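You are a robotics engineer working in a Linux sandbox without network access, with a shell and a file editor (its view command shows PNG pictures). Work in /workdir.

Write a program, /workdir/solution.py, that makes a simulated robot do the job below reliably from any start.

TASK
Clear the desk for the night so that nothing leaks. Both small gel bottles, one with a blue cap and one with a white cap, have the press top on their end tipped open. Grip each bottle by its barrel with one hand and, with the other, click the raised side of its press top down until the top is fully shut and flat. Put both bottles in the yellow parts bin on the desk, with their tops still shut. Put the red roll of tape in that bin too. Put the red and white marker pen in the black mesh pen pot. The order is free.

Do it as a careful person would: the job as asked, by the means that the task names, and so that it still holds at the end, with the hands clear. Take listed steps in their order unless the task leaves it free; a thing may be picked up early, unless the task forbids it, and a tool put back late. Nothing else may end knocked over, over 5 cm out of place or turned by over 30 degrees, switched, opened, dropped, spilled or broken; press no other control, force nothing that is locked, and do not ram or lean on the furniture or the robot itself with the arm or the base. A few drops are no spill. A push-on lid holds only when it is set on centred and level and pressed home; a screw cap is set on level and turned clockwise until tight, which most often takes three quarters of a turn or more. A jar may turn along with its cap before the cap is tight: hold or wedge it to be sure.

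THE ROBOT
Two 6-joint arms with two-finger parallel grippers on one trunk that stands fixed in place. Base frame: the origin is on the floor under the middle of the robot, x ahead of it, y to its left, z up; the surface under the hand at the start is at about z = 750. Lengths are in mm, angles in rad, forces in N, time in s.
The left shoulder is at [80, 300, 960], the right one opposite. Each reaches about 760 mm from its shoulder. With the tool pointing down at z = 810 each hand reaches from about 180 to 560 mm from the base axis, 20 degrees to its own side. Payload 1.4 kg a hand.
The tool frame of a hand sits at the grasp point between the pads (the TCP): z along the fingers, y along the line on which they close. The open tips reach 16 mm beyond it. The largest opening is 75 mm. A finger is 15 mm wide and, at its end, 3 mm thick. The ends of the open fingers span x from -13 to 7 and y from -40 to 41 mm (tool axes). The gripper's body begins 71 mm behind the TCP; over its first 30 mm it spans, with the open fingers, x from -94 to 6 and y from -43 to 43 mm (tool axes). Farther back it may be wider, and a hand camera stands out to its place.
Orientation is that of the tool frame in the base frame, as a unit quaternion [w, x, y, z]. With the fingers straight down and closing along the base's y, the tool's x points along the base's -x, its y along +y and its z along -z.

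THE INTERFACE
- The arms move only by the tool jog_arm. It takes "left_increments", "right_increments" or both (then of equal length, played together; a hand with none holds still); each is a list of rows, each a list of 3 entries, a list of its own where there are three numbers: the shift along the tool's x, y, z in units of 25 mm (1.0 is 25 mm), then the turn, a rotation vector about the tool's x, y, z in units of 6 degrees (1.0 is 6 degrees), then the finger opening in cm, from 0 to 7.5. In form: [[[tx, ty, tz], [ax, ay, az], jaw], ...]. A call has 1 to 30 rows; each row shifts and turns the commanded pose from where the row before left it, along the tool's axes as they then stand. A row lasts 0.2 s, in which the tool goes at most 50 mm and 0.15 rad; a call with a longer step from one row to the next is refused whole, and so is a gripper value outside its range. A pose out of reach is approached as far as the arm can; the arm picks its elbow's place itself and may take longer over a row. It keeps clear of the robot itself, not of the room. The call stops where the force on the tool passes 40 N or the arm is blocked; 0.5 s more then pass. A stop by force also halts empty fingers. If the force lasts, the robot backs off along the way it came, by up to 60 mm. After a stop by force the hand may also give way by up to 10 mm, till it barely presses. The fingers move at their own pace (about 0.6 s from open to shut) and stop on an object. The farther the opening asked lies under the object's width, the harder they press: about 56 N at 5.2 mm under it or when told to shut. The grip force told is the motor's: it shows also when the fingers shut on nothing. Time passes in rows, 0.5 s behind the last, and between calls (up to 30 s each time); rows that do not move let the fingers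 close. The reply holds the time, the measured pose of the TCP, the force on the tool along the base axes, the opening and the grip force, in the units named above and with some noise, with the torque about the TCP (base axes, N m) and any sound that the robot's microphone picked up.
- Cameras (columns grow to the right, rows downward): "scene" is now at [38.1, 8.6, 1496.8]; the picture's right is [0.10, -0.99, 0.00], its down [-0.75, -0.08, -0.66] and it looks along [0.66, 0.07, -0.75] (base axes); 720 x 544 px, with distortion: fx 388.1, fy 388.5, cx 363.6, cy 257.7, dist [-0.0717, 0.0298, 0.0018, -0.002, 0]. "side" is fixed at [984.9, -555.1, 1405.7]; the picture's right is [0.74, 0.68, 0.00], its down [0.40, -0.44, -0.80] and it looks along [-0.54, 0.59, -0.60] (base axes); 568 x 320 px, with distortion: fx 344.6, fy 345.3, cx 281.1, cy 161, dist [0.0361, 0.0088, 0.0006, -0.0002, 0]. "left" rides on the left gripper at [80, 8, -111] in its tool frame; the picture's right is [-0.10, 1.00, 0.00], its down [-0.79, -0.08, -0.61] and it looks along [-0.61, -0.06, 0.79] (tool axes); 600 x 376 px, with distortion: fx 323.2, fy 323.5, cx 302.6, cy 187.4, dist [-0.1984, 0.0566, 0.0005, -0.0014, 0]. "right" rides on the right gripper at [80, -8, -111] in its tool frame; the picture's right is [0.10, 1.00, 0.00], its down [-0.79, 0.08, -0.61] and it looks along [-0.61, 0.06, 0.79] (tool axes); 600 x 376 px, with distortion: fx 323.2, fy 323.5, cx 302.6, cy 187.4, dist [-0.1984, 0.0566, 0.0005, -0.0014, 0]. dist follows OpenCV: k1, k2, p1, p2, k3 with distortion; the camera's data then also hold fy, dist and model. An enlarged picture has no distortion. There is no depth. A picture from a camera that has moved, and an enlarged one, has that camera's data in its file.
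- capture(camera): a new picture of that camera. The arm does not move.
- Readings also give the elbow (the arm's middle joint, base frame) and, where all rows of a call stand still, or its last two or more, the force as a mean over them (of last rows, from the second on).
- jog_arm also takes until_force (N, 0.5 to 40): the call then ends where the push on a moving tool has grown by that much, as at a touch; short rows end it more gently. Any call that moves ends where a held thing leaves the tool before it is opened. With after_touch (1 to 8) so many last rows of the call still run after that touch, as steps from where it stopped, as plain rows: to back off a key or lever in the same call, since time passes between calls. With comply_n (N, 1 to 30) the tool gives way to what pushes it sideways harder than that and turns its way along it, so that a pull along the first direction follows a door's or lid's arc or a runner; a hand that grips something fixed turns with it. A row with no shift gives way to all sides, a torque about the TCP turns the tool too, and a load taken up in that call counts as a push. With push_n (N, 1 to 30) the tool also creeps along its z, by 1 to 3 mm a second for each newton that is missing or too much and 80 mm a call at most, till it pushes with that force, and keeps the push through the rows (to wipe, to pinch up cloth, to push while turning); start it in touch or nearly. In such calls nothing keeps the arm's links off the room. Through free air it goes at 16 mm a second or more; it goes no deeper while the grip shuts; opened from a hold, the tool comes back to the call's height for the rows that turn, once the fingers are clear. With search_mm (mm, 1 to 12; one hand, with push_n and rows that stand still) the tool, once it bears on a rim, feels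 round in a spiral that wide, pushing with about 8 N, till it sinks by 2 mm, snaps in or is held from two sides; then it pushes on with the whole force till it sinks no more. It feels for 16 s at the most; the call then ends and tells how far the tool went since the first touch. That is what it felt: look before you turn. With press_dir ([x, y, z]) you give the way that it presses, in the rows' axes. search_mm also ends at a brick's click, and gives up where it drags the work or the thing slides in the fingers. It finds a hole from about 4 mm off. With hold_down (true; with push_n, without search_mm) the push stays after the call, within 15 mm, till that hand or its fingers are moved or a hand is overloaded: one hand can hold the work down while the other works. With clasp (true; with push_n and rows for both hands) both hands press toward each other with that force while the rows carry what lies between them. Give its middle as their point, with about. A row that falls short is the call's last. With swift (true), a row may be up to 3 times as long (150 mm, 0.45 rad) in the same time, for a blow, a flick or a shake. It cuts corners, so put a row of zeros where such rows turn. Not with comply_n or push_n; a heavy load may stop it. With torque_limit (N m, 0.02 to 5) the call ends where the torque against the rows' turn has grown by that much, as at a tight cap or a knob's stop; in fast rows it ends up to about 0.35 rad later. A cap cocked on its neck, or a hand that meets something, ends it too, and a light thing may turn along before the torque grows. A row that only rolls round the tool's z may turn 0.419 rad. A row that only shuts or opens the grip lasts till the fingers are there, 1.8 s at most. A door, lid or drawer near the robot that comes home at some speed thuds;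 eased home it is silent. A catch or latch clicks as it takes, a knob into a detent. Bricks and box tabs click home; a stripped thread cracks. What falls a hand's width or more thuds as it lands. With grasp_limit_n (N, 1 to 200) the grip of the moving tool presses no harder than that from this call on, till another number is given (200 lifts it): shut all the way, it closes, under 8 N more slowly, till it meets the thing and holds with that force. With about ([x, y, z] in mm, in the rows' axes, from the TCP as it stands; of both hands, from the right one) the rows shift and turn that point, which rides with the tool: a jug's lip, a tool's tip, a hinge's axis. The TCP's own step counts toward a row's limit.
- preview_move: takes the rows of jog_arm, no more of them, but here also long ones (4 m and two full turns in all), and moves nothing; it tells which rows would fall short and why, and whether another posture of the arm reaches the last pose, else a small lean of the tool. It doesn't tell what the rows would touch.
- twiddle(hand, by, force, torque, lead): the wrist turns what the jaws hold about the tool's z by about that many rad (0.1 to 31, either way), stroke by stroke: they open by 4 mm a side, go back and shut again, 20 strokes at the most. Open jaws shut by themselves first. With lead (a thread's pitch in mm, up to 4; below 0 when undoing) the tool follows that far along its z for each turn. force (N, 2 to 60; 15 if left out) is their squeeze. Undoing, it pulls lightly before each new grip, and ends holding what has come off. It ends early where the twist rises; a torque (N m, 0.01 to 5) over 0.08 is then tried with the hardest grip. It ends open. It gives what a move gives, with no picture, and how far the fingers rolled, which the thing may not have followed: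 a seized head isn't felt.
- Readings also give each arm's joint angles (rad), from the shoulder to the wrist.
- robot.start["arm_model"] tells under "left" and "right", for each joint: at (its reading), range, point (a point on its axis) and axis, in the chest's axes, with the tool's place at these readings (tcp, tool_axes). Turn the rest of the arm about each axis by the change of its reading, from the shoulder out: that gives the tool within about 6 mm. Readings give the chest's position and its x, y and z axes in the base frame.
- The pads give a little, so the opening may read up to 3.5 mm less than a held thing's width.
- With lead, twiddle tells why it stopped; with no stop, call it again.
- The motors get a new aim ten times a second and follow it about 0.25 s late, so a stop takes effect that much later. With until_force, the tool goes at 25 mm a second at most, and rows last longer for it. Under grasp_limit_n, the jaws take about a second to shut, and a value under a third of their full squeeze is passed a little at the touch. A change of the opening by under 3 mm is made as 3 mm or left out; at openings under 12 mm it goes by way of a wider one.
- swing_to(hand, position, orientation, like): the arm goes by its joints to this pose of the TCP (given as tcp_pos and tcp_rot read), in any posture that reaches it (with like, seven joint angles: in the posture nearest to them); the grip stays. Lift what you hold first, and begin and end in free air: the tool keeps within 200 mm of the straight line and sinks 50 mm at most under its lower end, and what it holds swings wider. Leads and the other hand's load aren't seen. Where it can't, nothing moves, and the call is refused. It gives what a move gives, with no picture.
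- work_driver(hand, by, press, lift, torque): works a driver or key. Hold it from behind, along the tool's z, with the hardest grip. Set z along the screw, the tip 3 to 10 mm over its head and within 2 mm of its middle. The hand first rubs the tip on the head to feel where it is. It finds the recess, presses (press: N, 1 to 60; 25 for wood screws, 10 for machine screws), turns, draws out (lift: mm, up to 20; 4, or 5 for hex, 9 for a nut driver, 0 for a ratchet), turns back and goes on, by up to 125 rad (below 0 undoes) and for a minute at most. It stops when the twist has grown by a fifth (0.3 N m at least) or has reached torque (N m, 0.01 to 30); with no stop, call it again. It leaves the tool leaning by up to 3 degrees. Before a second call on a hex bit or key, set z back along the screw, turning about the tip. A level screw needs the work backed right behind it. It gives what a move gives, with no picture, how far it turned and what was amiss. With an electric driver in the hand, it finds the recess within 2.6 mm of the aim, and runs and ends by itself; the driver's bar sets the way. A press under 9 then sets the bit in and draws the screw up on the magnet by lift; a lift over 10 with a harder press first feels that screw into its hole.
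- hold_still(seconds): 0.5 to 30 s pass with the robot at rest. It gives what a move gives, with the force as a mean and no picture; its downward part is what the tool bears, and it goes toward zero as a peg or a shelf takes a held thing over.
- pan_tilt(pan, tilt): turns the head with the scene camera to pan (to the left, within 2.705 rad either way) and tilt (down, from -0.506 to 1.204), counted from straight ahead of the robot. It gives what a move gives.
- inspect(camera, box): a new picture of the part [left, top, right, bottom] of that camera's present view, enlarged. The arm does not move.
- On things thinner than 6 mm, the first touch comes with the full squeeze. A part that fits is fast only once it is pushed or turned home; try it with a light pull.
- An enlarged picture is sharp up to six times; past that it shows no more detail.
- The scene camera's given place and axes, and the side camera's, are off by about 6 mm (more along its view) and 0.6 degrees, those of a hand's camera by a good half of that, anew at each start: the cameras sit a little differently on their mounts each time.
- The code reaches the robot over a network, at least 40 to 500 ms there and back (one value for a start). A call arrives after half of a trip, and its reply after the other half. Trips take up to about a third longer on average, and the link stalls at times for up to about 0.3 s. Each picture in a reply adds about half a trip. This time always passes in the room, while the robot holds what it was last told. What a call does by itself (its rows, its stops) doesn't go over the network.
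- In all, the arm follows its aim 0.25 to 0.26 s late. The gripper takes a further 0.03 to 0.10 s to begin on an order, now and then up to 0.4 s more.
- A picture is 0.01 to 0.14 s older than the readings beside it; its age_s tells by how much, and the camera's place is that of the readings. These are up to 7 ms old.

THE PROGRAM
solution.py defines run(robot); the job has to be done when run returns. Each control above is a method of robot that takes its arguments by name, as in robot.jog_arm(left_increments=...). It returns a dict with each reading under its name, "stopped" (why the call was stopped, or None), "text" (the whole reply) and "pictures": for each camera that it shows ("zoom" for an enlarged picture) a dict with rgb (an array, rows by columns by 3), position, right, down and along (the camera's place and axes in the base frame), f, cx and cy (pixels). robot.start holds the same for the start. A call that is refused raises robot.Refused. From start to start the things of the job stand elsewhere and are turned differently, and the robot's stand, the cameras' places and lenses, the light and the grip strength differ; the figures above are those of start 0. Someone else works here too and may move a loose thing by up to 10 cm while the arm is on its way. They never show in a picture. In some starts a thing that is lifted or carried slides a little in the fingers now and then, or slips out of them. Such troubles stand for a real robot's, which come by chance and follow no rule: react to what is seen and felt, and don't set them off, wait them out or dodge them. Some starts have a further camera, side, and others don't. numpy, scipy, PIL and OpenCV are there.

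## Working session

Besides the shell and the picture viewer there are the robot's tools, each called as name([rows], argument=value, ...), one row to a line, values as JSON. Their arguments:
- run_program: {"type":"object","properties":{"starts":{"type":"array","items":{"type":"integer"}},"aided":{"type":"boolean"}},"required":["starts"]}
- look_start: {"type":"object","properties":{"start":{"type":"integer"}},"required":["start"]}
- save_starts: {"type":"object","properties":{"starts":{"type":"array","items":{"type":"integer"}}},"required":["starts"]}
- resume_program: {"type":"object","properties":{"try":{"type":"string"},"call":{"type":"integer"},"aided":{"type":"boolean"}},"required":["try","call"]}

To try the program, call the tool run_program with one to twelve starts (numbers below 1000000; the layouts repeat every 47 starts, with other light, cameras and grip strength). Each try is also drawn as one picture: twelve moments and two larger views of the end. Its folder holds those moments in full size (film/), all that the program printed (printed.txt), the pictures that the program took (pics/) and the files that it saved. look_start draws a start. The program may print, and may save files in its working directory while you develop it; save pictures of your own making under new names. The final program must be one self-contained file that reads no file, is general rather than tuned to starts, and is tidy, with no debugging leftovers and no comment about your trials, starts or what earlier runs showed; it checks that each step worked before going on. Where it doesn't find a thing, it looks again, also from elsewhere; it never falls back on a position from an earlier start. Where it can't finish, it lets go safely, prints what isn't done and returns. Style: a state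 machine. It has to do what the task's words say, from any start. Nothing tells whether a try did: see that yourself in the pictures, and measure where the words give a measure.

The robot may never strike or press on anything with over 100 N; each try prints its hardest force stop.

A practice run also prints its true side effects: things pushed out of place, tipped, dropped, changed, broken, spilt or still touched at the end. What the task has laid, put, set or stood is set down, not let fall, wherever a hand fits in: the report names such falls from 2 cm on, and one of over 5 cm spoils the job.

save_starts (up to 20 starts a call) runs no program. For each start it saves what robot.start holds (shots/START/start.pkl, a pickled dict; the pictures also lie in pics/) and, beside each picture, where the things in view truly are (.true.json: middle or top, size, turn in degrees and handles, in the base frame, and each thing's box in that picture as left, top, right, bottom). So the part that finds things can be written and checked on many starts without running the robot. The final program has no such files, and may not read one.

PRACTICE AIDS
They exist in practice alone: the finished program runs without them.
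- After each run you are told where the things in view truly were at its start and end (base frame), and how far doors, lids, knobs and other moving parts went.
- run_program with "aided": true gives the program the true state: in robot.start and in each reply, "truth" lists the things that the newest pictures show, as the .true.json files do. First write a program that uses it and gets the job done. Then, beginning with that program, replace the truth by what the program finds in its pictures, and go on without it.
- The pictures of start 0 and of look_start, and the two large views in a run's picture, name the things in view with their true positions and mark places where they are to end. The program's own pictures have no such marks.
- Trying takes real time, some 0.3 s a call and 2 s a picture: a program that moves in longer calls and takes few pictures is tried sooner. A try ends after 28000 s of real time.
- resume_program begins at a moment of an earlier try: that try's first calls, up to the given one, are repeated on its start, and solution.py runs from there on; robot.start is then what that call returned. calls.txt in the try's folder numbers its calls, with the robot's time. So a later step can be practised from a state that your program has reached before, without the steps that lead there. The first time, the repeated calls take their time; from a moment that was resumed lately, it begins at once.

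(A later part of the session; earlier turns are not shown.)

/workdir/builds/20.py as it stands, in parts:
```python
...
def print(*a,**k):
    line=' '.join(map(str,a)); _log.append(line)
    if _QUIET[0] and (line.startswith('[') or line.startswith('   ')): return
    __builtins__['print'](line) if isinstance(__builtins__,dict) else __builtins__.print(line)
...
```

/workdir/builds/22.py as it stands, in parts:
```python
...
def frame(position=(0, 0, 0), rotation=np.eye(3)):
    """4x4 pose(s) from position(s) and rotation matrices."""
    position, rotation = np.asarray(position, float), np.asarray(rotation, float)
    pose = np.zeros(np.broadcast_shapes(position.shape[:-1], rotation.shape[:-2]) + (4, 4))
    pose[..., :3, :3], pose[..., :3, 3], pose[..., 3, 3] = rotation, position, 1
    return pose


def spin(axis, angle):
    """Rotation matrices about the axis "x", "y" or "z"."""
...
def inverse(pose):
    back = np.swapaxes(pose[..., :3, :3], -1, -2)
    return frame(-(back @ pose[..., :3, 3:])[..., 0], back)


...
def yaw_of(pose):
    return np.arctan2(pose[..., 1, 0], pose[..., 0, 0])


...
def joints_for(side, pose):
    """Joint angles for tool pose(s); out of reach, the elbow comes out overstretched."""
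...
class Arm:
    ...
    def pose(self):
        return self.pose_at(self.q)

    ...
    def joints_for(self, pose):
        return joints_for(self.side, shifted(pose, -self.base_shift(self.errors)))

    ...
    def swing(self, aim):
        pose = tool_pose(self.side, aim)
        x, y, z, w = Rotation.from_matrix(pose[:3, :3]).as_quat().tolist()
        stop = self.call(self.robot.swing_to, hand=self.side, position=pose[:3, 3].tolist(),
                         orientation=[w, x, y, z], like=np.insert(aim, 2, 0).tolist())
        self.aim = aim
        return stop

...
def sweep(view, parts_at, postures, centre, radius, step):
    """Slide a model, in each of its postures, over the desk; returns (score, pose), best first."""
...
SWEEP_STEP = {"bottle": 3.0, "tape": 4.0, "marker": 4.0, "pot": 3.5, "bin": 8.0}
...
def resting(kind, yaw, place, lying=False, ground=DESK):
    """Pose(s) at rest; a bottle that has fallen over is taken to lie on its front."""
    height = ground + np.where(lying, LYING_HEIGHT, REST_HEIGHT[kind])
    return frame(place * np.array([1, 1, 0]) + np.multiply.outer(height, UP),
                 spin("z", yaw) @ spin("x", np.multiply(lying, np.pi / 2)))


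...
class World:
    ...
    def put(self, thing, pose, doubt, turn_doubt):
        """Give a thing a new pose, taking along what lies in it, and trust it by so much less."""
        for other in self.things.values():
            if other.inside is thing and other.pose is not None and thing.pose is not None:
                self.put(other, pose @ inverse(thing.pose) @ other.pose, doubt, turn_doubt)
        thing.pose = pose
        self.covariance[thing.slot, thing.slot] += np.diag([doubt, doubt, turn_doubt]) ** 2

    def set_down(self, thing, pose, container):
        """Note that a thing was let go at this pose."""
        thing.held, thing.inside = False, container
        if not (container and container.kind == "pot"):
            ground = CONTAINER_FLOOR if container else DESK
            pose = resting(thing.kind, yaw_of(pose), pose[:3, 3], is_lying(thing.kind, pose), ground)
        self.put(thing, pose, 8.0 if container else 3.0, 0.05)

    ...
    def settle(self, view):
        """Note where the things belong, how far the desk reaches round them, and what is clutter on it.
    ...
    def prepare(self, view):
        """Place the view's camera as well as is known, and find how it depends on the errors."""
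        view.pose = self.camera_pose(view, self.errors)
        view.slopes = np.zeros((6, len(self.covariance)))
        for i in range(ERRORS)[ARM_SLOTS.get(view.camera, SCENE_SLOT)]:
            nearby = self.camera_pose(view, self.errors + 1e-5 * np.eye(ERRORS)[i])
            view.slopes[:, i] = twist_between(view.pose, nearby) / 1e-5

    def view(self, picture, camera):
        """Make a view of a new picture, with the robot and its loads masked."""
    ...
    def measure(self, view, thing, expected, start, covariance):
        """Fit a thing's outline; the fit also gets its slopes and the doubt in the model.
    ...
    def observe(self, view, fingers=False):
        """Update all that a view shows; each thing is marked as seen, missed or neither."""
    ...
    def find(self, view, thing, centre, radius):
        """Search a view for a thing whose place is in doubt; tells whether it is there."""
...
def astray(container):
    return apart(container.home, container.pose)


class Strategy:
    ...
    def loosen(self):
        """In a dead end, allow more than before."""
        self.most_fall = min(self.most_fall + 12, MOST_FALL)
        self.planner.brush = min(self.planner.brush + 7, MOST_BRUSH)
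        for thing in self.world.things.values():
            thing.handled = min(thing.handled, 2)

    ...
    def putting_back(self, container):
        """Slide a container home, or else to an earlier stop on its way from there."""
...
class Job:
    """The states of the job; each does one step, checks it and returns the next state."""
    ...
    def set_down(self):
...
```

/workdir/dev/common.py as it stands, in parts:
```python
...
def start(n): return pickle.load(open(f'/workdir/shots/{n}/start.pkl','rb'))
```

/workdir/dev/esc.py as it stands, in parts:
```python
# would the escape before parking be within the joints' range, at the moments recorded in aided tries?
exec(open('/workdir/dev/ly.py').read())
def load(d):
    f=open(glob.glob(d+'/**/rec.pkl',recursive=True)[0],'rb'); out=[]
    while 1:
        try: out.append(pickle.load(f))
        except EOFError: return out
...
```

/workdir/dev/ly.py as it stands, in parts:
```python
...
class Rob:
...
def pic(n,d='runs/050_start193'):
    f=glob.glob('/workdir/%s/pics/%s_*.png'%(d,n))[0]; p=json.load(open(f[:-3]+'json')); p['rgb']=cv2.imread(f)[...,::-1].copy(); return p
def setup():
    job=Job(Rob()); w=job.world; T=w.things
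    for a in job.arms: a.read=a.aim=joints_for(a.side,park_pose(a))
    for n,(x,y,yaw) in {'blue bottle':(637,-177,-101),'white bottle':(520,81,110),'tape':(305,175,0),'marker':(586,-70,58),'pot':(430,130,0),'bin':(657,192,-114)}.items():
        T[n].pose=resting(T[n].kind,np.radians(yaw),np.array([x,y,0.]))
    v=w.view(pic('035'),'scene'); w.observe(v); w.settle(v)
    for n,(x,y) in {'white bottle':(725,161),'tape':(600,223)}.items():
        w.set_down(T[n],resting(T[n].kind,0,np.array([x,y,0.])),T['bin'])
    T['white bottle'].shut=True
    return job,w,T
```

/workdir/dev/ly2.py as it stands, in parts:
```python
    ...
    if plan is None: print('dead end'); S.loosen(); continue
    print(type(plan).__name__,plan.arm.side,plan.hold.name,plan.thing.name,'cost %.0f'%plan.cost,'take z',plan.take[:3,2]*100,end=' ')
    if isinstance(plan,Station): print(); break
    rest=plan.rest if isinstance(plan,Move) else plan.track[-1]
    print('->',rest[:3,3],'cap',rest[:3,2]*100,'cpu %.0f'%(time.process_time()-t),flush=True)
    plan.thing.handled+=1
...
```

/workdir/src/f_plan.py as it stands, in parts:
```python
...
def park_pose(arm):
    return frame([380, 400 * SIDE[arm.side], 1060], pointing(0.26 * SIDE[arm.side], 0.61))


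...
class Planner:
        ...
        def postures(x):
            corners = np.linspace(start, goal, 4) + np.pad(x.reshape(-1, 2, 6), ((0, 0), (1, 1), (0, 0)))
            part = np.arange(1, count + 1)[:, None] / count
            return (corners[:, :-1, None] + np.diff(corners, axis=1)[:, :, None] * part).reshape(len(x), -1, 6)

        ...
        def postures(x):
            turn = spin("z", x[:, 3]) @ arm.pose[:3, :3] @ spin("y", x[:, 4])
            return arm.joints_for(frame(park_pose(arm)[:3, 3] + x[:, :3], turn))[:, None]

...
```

View /workdir/view/s1.png

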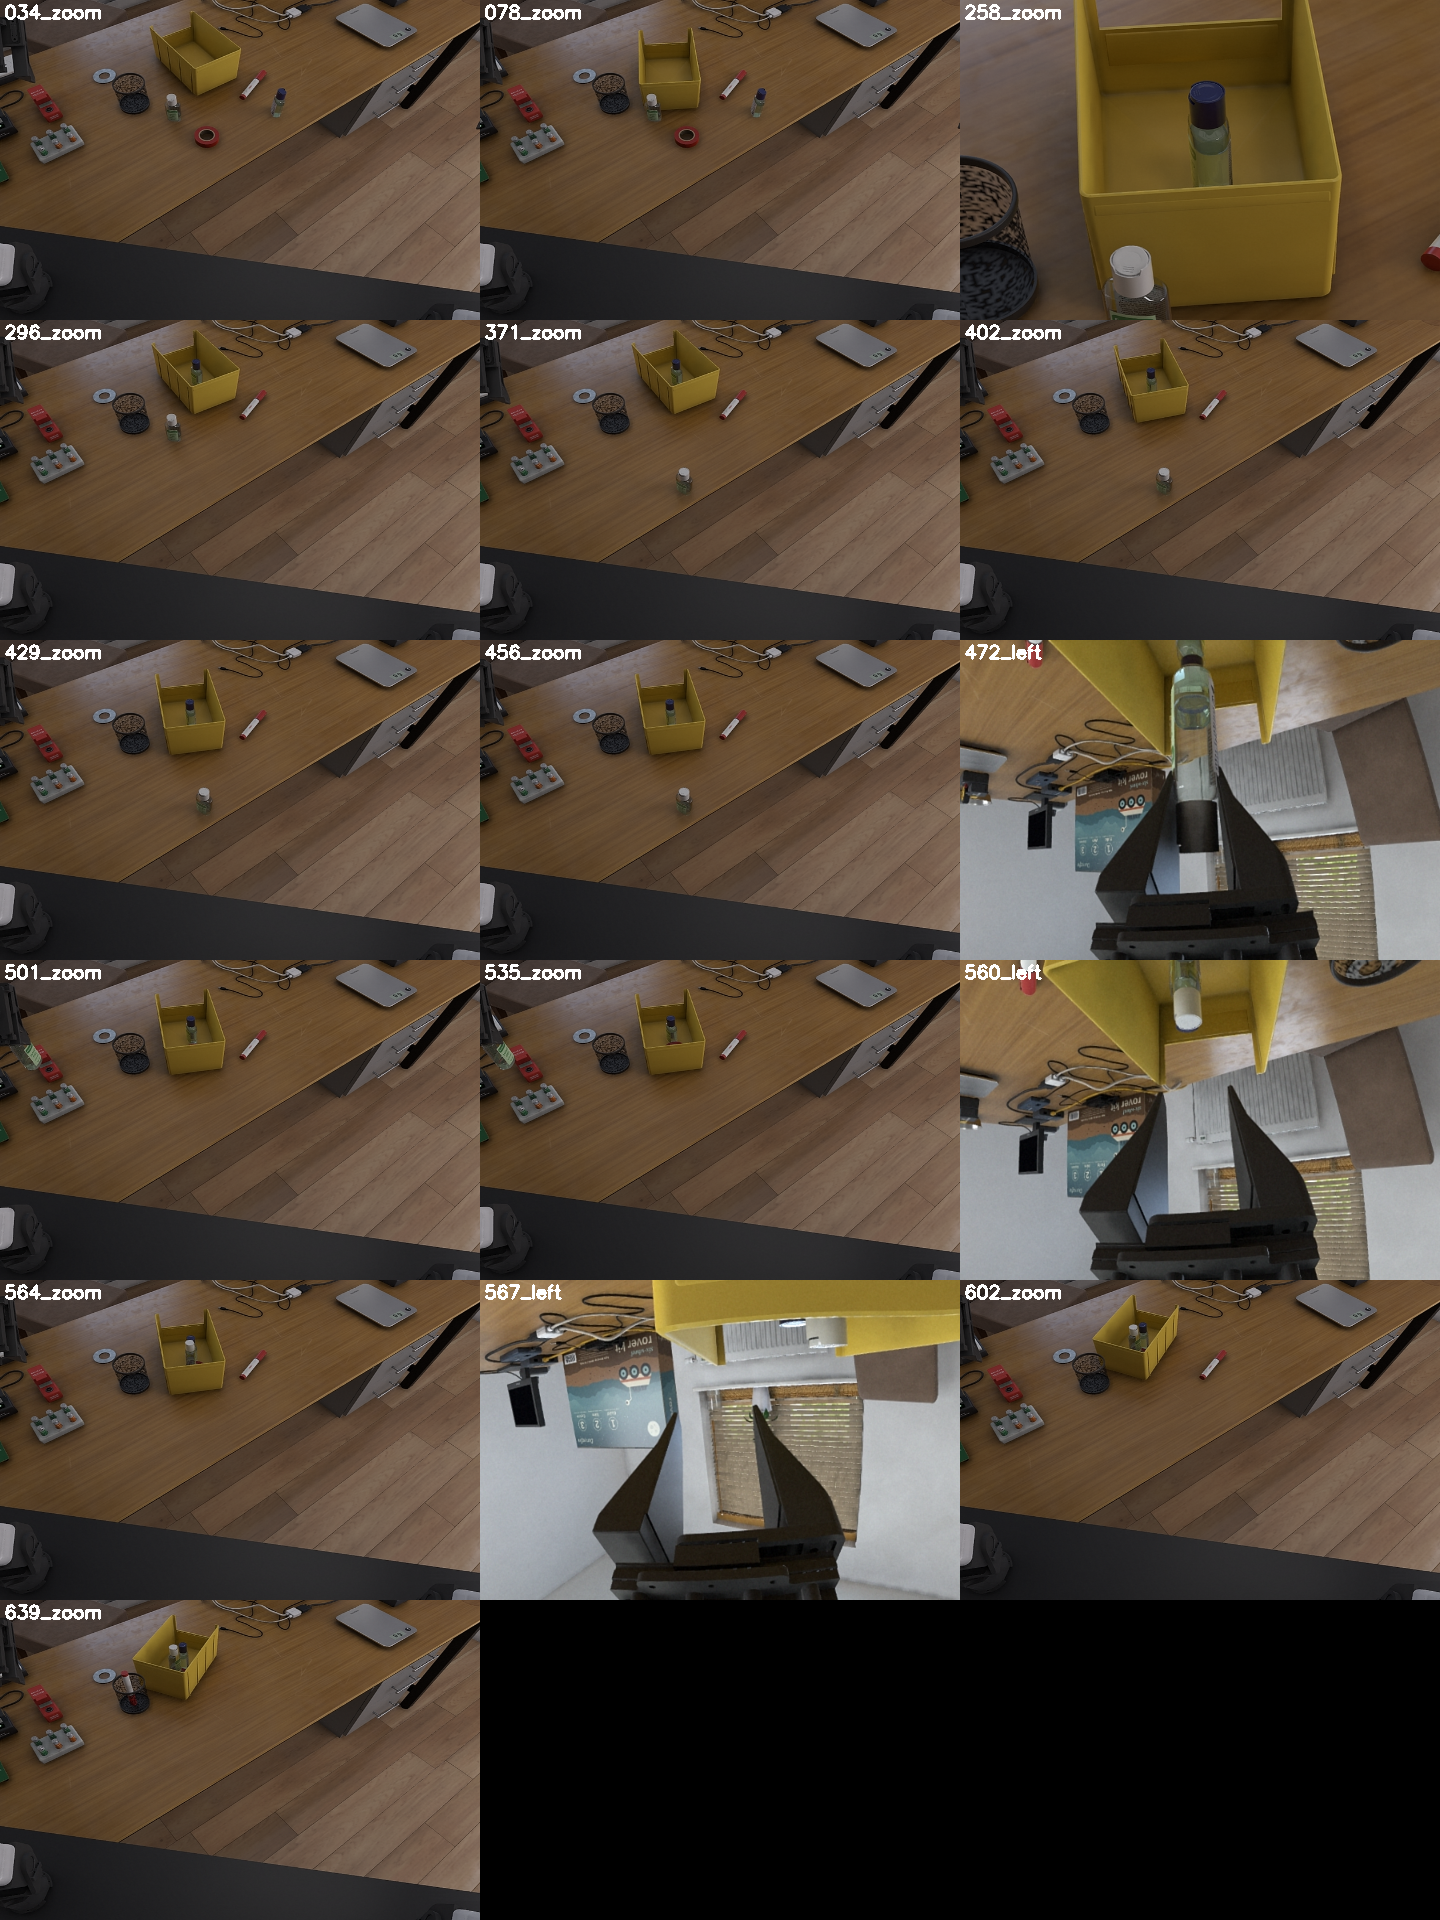

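```bash
cd /workdir && cat > dev/pb.py <<'EOF'
exec(open('/workdir/dev/ly.py').read())
Rob.start=pickle.load(open('/workdir/shots/17/start.pkl','rb'))
job=Job(Rob()); w=job.world; T=w.things; S=job.strategy; D='runs/052_start205'
for a in job.arms: a.read=a.aim=joints_for(a.side,park_pose(a))
P=lambda k,x,y,yaw=0: resting(k,np.radians(yaw),np.array([x,y,0.]))
for n,v in {'blue bottle':(614,-90,10),'white bottle':(553,174,-91),'tape':(496,79),'marker':(718,-23,-23),'pot':(593,293),'bin':(781,158,133)}.items(): T[n].pose=P(T[n].kind,*v)
v=w.view(pic('034',D),'scene'); w.observe(v); w.settle(v); B=T['bin']
def show(p): return '%.0f %.0f %.0f'%(*p[:2,3],np.degrees(yaw_of(p)))
for n in T:
    if n not in('bin','pot'): T[n].pose=None
for n in ['078','296','402','429','456','564','602']:
    v=w.view(pic(n,D),'scene'); w.find(v,B,B.pose[:3,3],135); w.observe(v); print(n,show(B.pose),flush=True)
    if n!='456' and n!='564': B.stops.append(B.pose)
    if n==sys.argv[1]: break
for n,loc in {'blue bottle':(765,187),'white bottle':(729,204)}.items():
    w.set_down(T[n],B.pose@inverse(P('bin',757,198,76))@P('bottle',*loc),B); T[n].shut=True
T['tape'].inside=B
if len(sys.argv)>2: w.set_down(T['marker'],P('marker',593,293),T['pot']); T['marker'].pose=frame([593,293,821],spin('y',np.pi/2))
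else: T['marker'].pose=T['marker'].home
for i in range(4):
    t=time.process_time(); plan=S.putting_back(B)
    if not plan: print('no plan, cpu %.0f'%(time.process_time()-t),flush=True); S.loosen(); continue
    if isinstance(plan,Slide):
        print('Slide',plan.thing.name,plan.arm.side,'cost %.0f'%plan.cost,'pinch',(inverse(plan.track[0])@plan.hand[0])[:3,3],[show(p) for p in plan.track],'cpu %.0f'%(time.process_time()-t),flush=True)
        w.put(plan.thing,plan.track[-1],0,0); plan.thing.stops.append(plan.thing.pose)
        if not astray(B): break
    else: print('Move',plan.thing.name); break
EOF
(OMP_NUM_THREADS=1 timeout 200 python3 dev/pb.py 602 x > /tmp/a.txt 2>&1 &  OMP_NUM_THREADS=1 timeout 200 python3 dev/pb.py 564 > /tmp/b.txt 2>&1; wait); cat /tmp/a.txt; echo; cat /tmp/b.txt
```

```text
078 709 162 104
296 789 160 129
402 748 165 115
429 699 161 109
456 699 161 109
564 699 161 109
602 759 196 76
Slide bin left cost 135 pinch [71.  84.4 63.6] ['755 193 73', '758 178 90', '762 166 103', '766 158 114', '770 155 121', '775 155 126', '781 159 127'] cpu 3

078 709 162 104
296 789 160 129
402 748 165 115
429 699 161 109
456 699 161 109
564 699 161 109
Slide bin left cost 50 pinch [71.  33.3 58.7] ['699 161 109', '712 161 120', '724 160 129', '738 160 134', '751 160 136', '765 159 136', '780 159 133'] cpu 6
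```

```bash
cd /workdir && cat > dev/pb2.py <<'EOF'
src=open('/workdir/dev/pb.py').read().split("for n in ['078'")[0]
exec(src)
v=w.view(pic('429',D),'scene'); w.find(v,B,np.array([700,160,800.]),135); w.observe(v); print(show(B.pose))
for n in ['456','457']:
  for blue in (0,1):
    T['blue bottle'].pose=None
    if blue: w.set_down(T['blue bottle'],P('bottle',712,168),B)
    v=w.view(pic(n,D),'scene'); w.observe(v)
    cov=w.covariance.copy(); cov[B.slot,B.slot]+=np.diag([8,8,.2])**2
    w.prepare(v)
    for score,pose in sweep(v,B.parts_at,B.postures(),B.pose[:3,3],135,SWEEP_STEP['bin'])[:4]:
        fit=w.measure(v,B,pose,pose,cov); print(n,blue,show(pose),'score %.2f q %.2f share %.2f'%(score,fit.quality,fit.share),show(fit.pose))
    flip=B.pose@frame(rotation=spin('z',np.pi)); fit=w.measure(v,B,flip,flip,cov); print('   flipped q %.2f'%fit.quality,fit.matches)
EOF
OMP_NUM_THREADS=1 timeout 200 python3 dev/pb2.py; python3 -c "
import json
for n in ('433_right','567_left','568_zoom','457_zoom'): p=json.load(open('runs/052_start205/pics/%s.json'%n)); print(n,p)"; sed -n '389,416p;519,556p' runs/052_start205/calls.txt | sed 's/ s / /; s/swing_to/sw/; s/jog_arm/J/' | tr '\n' ';'
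```

```text
699 161 109
456 0 699 161 110 score 0.90 q 0.83 share 1.00 684 158 109
456 0 699 161 110 score 0.84 q 0.83 share 1.00 684 158 109
456 0 691 161 110 score 0.82 q 0.83 share 1.00 684 158 109
456 0 699 161 110 score 0.81 q 0.83 share 1.00 684 158 109
   flipped q 0.79 True
456 1 699 161 110 score 0.90 q 0.83 share 1.00 684 158 109
456 1 699 161 110 score 0.84 q 0.83 share 1.00 684 158 109
456 1 691 161 110 score 0.82 q 0.83 share 1.00 684 158 109
456 1 699 161 110 score 0.80 q 0.83 share 1.00 684 158 109
   flipped q 0.79 True
457 0 699 161 110 score 0.87 q 0.80 share 1.00 680 157 109
457 0 699 161 110 score 0.85 q 0.80 share 1.00 680 157 109
457 0 699 161 110 score 0.83 q 0.80 share 1.00 680 157 109
457 0 699 161 110 score 0.81 q 0.80 share 1.00 680 157 109
   flipped q 0.71 True
457 1 699 161 110 score 0.87 q 0.80 share 1.00 680 157 109
457 1 699 161 110 score 0.85 q 0.80 share 1.00 680 157 109
457 1 699 161 110 score 0.83 q 0.80 share 1.00 680 157 109
457 1 699 161 110 score 0.80 q 0.80 share 1.00 680 157 109
   flipped q 0.74 True
433_right {'position': [516.6, 13.5, 864.4], 'right': [-0.3641, 0.9198, -0.1458], 'down': [-0.3929, -0.0098, 0.9195], 'along': [0.8443, 0.3921, 0.365], 'f': 323.2, 'cx': 302.6, 'cy': 187.4, 'fy': 323.5, 'dist': [-0.1984, 0.0566, 0.0005, -0.0014, 0], 'model': 'radial', 'age_s': 0.048}
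567_left {'position': [558.6, 51.9, 887.8], 'right': [-0.2541, 0.9568, 0.1414], 'down': [-0.1392, -0.1808, 0.9736], 'along': [0.9572, 0.2277, 0.1791], 'f': 323.2, 'cx': 302.6, 'cy': 187.4, 'fy': 323.5, 'dist': [-0.1984, 0.0566, 0.0005, -0.0014, 0], 'model': 'radial', 'age_s': 0.03}
568_zoom {'position': [29.4, 11.4, 1491.8], 'right': [0.1496, -0.9887, 0.0], 'down': [-0.8028, -0.1215, -0.5837], 'along': [0.5771, 0.0873, -0.812], 'f': 1045.3, 'cx': 466.1, 'cy': 422.0, 'age_s': 0.028}
457_zoom {'position': [29.4, 11.4, 1491.8], 'right': [0.1496, -0.9887, 0.0], 'down': [-0.8028, -0.1215, -0.5837], 'along': [0.5771, 0.0873, -0.812], 'f': 1005.9, 'cx': 465.0, 'cy': 412.7, 'age_s': 0.027}
389 826.6 J;390 827.8 sw;391 828.2 capture;392 829.2 inspect;393 832.0 sw;394 833.2 sw;395 834.4 sw;396 835.6 sw;397 836.7 sw;398 837.9 sw;399 839.0 sw;400 840.1 sw;401 841.3 sw;402 842.4 sw;403 844.0 J;404 845.4 sw;405 846.5 sw;406 847.6 sw;407 848.9 sw;408 850.1 sw;409 851.3 sw;410 852.5 sw;411 853.6 sw;412 859.5 J;413 860.6 sw;414 861.1 inspect;415 863.0 inspect;416 872.8 J;519 1057.2 J;520 1058.3 sw;521 1058.8 capture;522 1059.7 inspect;523 1061.8 sw;524 1063.0 sw;525 1064.0 sw;526 1065.2 sw;527 1066.4 sw;528 1067.5 sw;529 1068.7 sw;530 1073.2 J;531 1074.6 J;532 1075.7 sw;533 1076.9 sw;534 1078.1 sw;535 1079.3 sw;536 1080.4 sw;537 1081.6 sw;538 1082.8 sw;539 1083.9 sw;540 1085.1 sw;541 1086.2 sw;542 1087.3 sw;543 1088.5 sw;544 1089.6 sw;545 1090.8 sw;546 1092.0 sw;547 1093.2 sw;548 1094.3 sw;549 1095.8 J;550 1097.0 sw;551 1098.1 sw;552 1099.3 sw;553 1104.0 J;554 1105.2 sw;555 1105.7 inspect;556 1131.8 J;
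```

```bash
cd /workdir && cmp solution.py dev/final22.py && echo SAME && python3 -m py_compile solution.py && echo COMPILES && python3 dev/names.py solution.py; wc -l solution.py; grep -nE "open\(|pickle|np\.load|imread|imwrite|truth|\.save\(" solution.py | head; ls -d */ | head -80
```

```text
SAME
COMPILES
undefined: set()
unknown attributes: {'stop', 'pan_tilt', 'capture', 'swing_to', 'jog_arm', '_replace', 'start', 'inspect', 'Refused'}
unused: ['run']
long lines: []
2476 solution.py
__pycache__/
builds/
dev/
pics/
runs/
shots/
src/
start0/
view/
```

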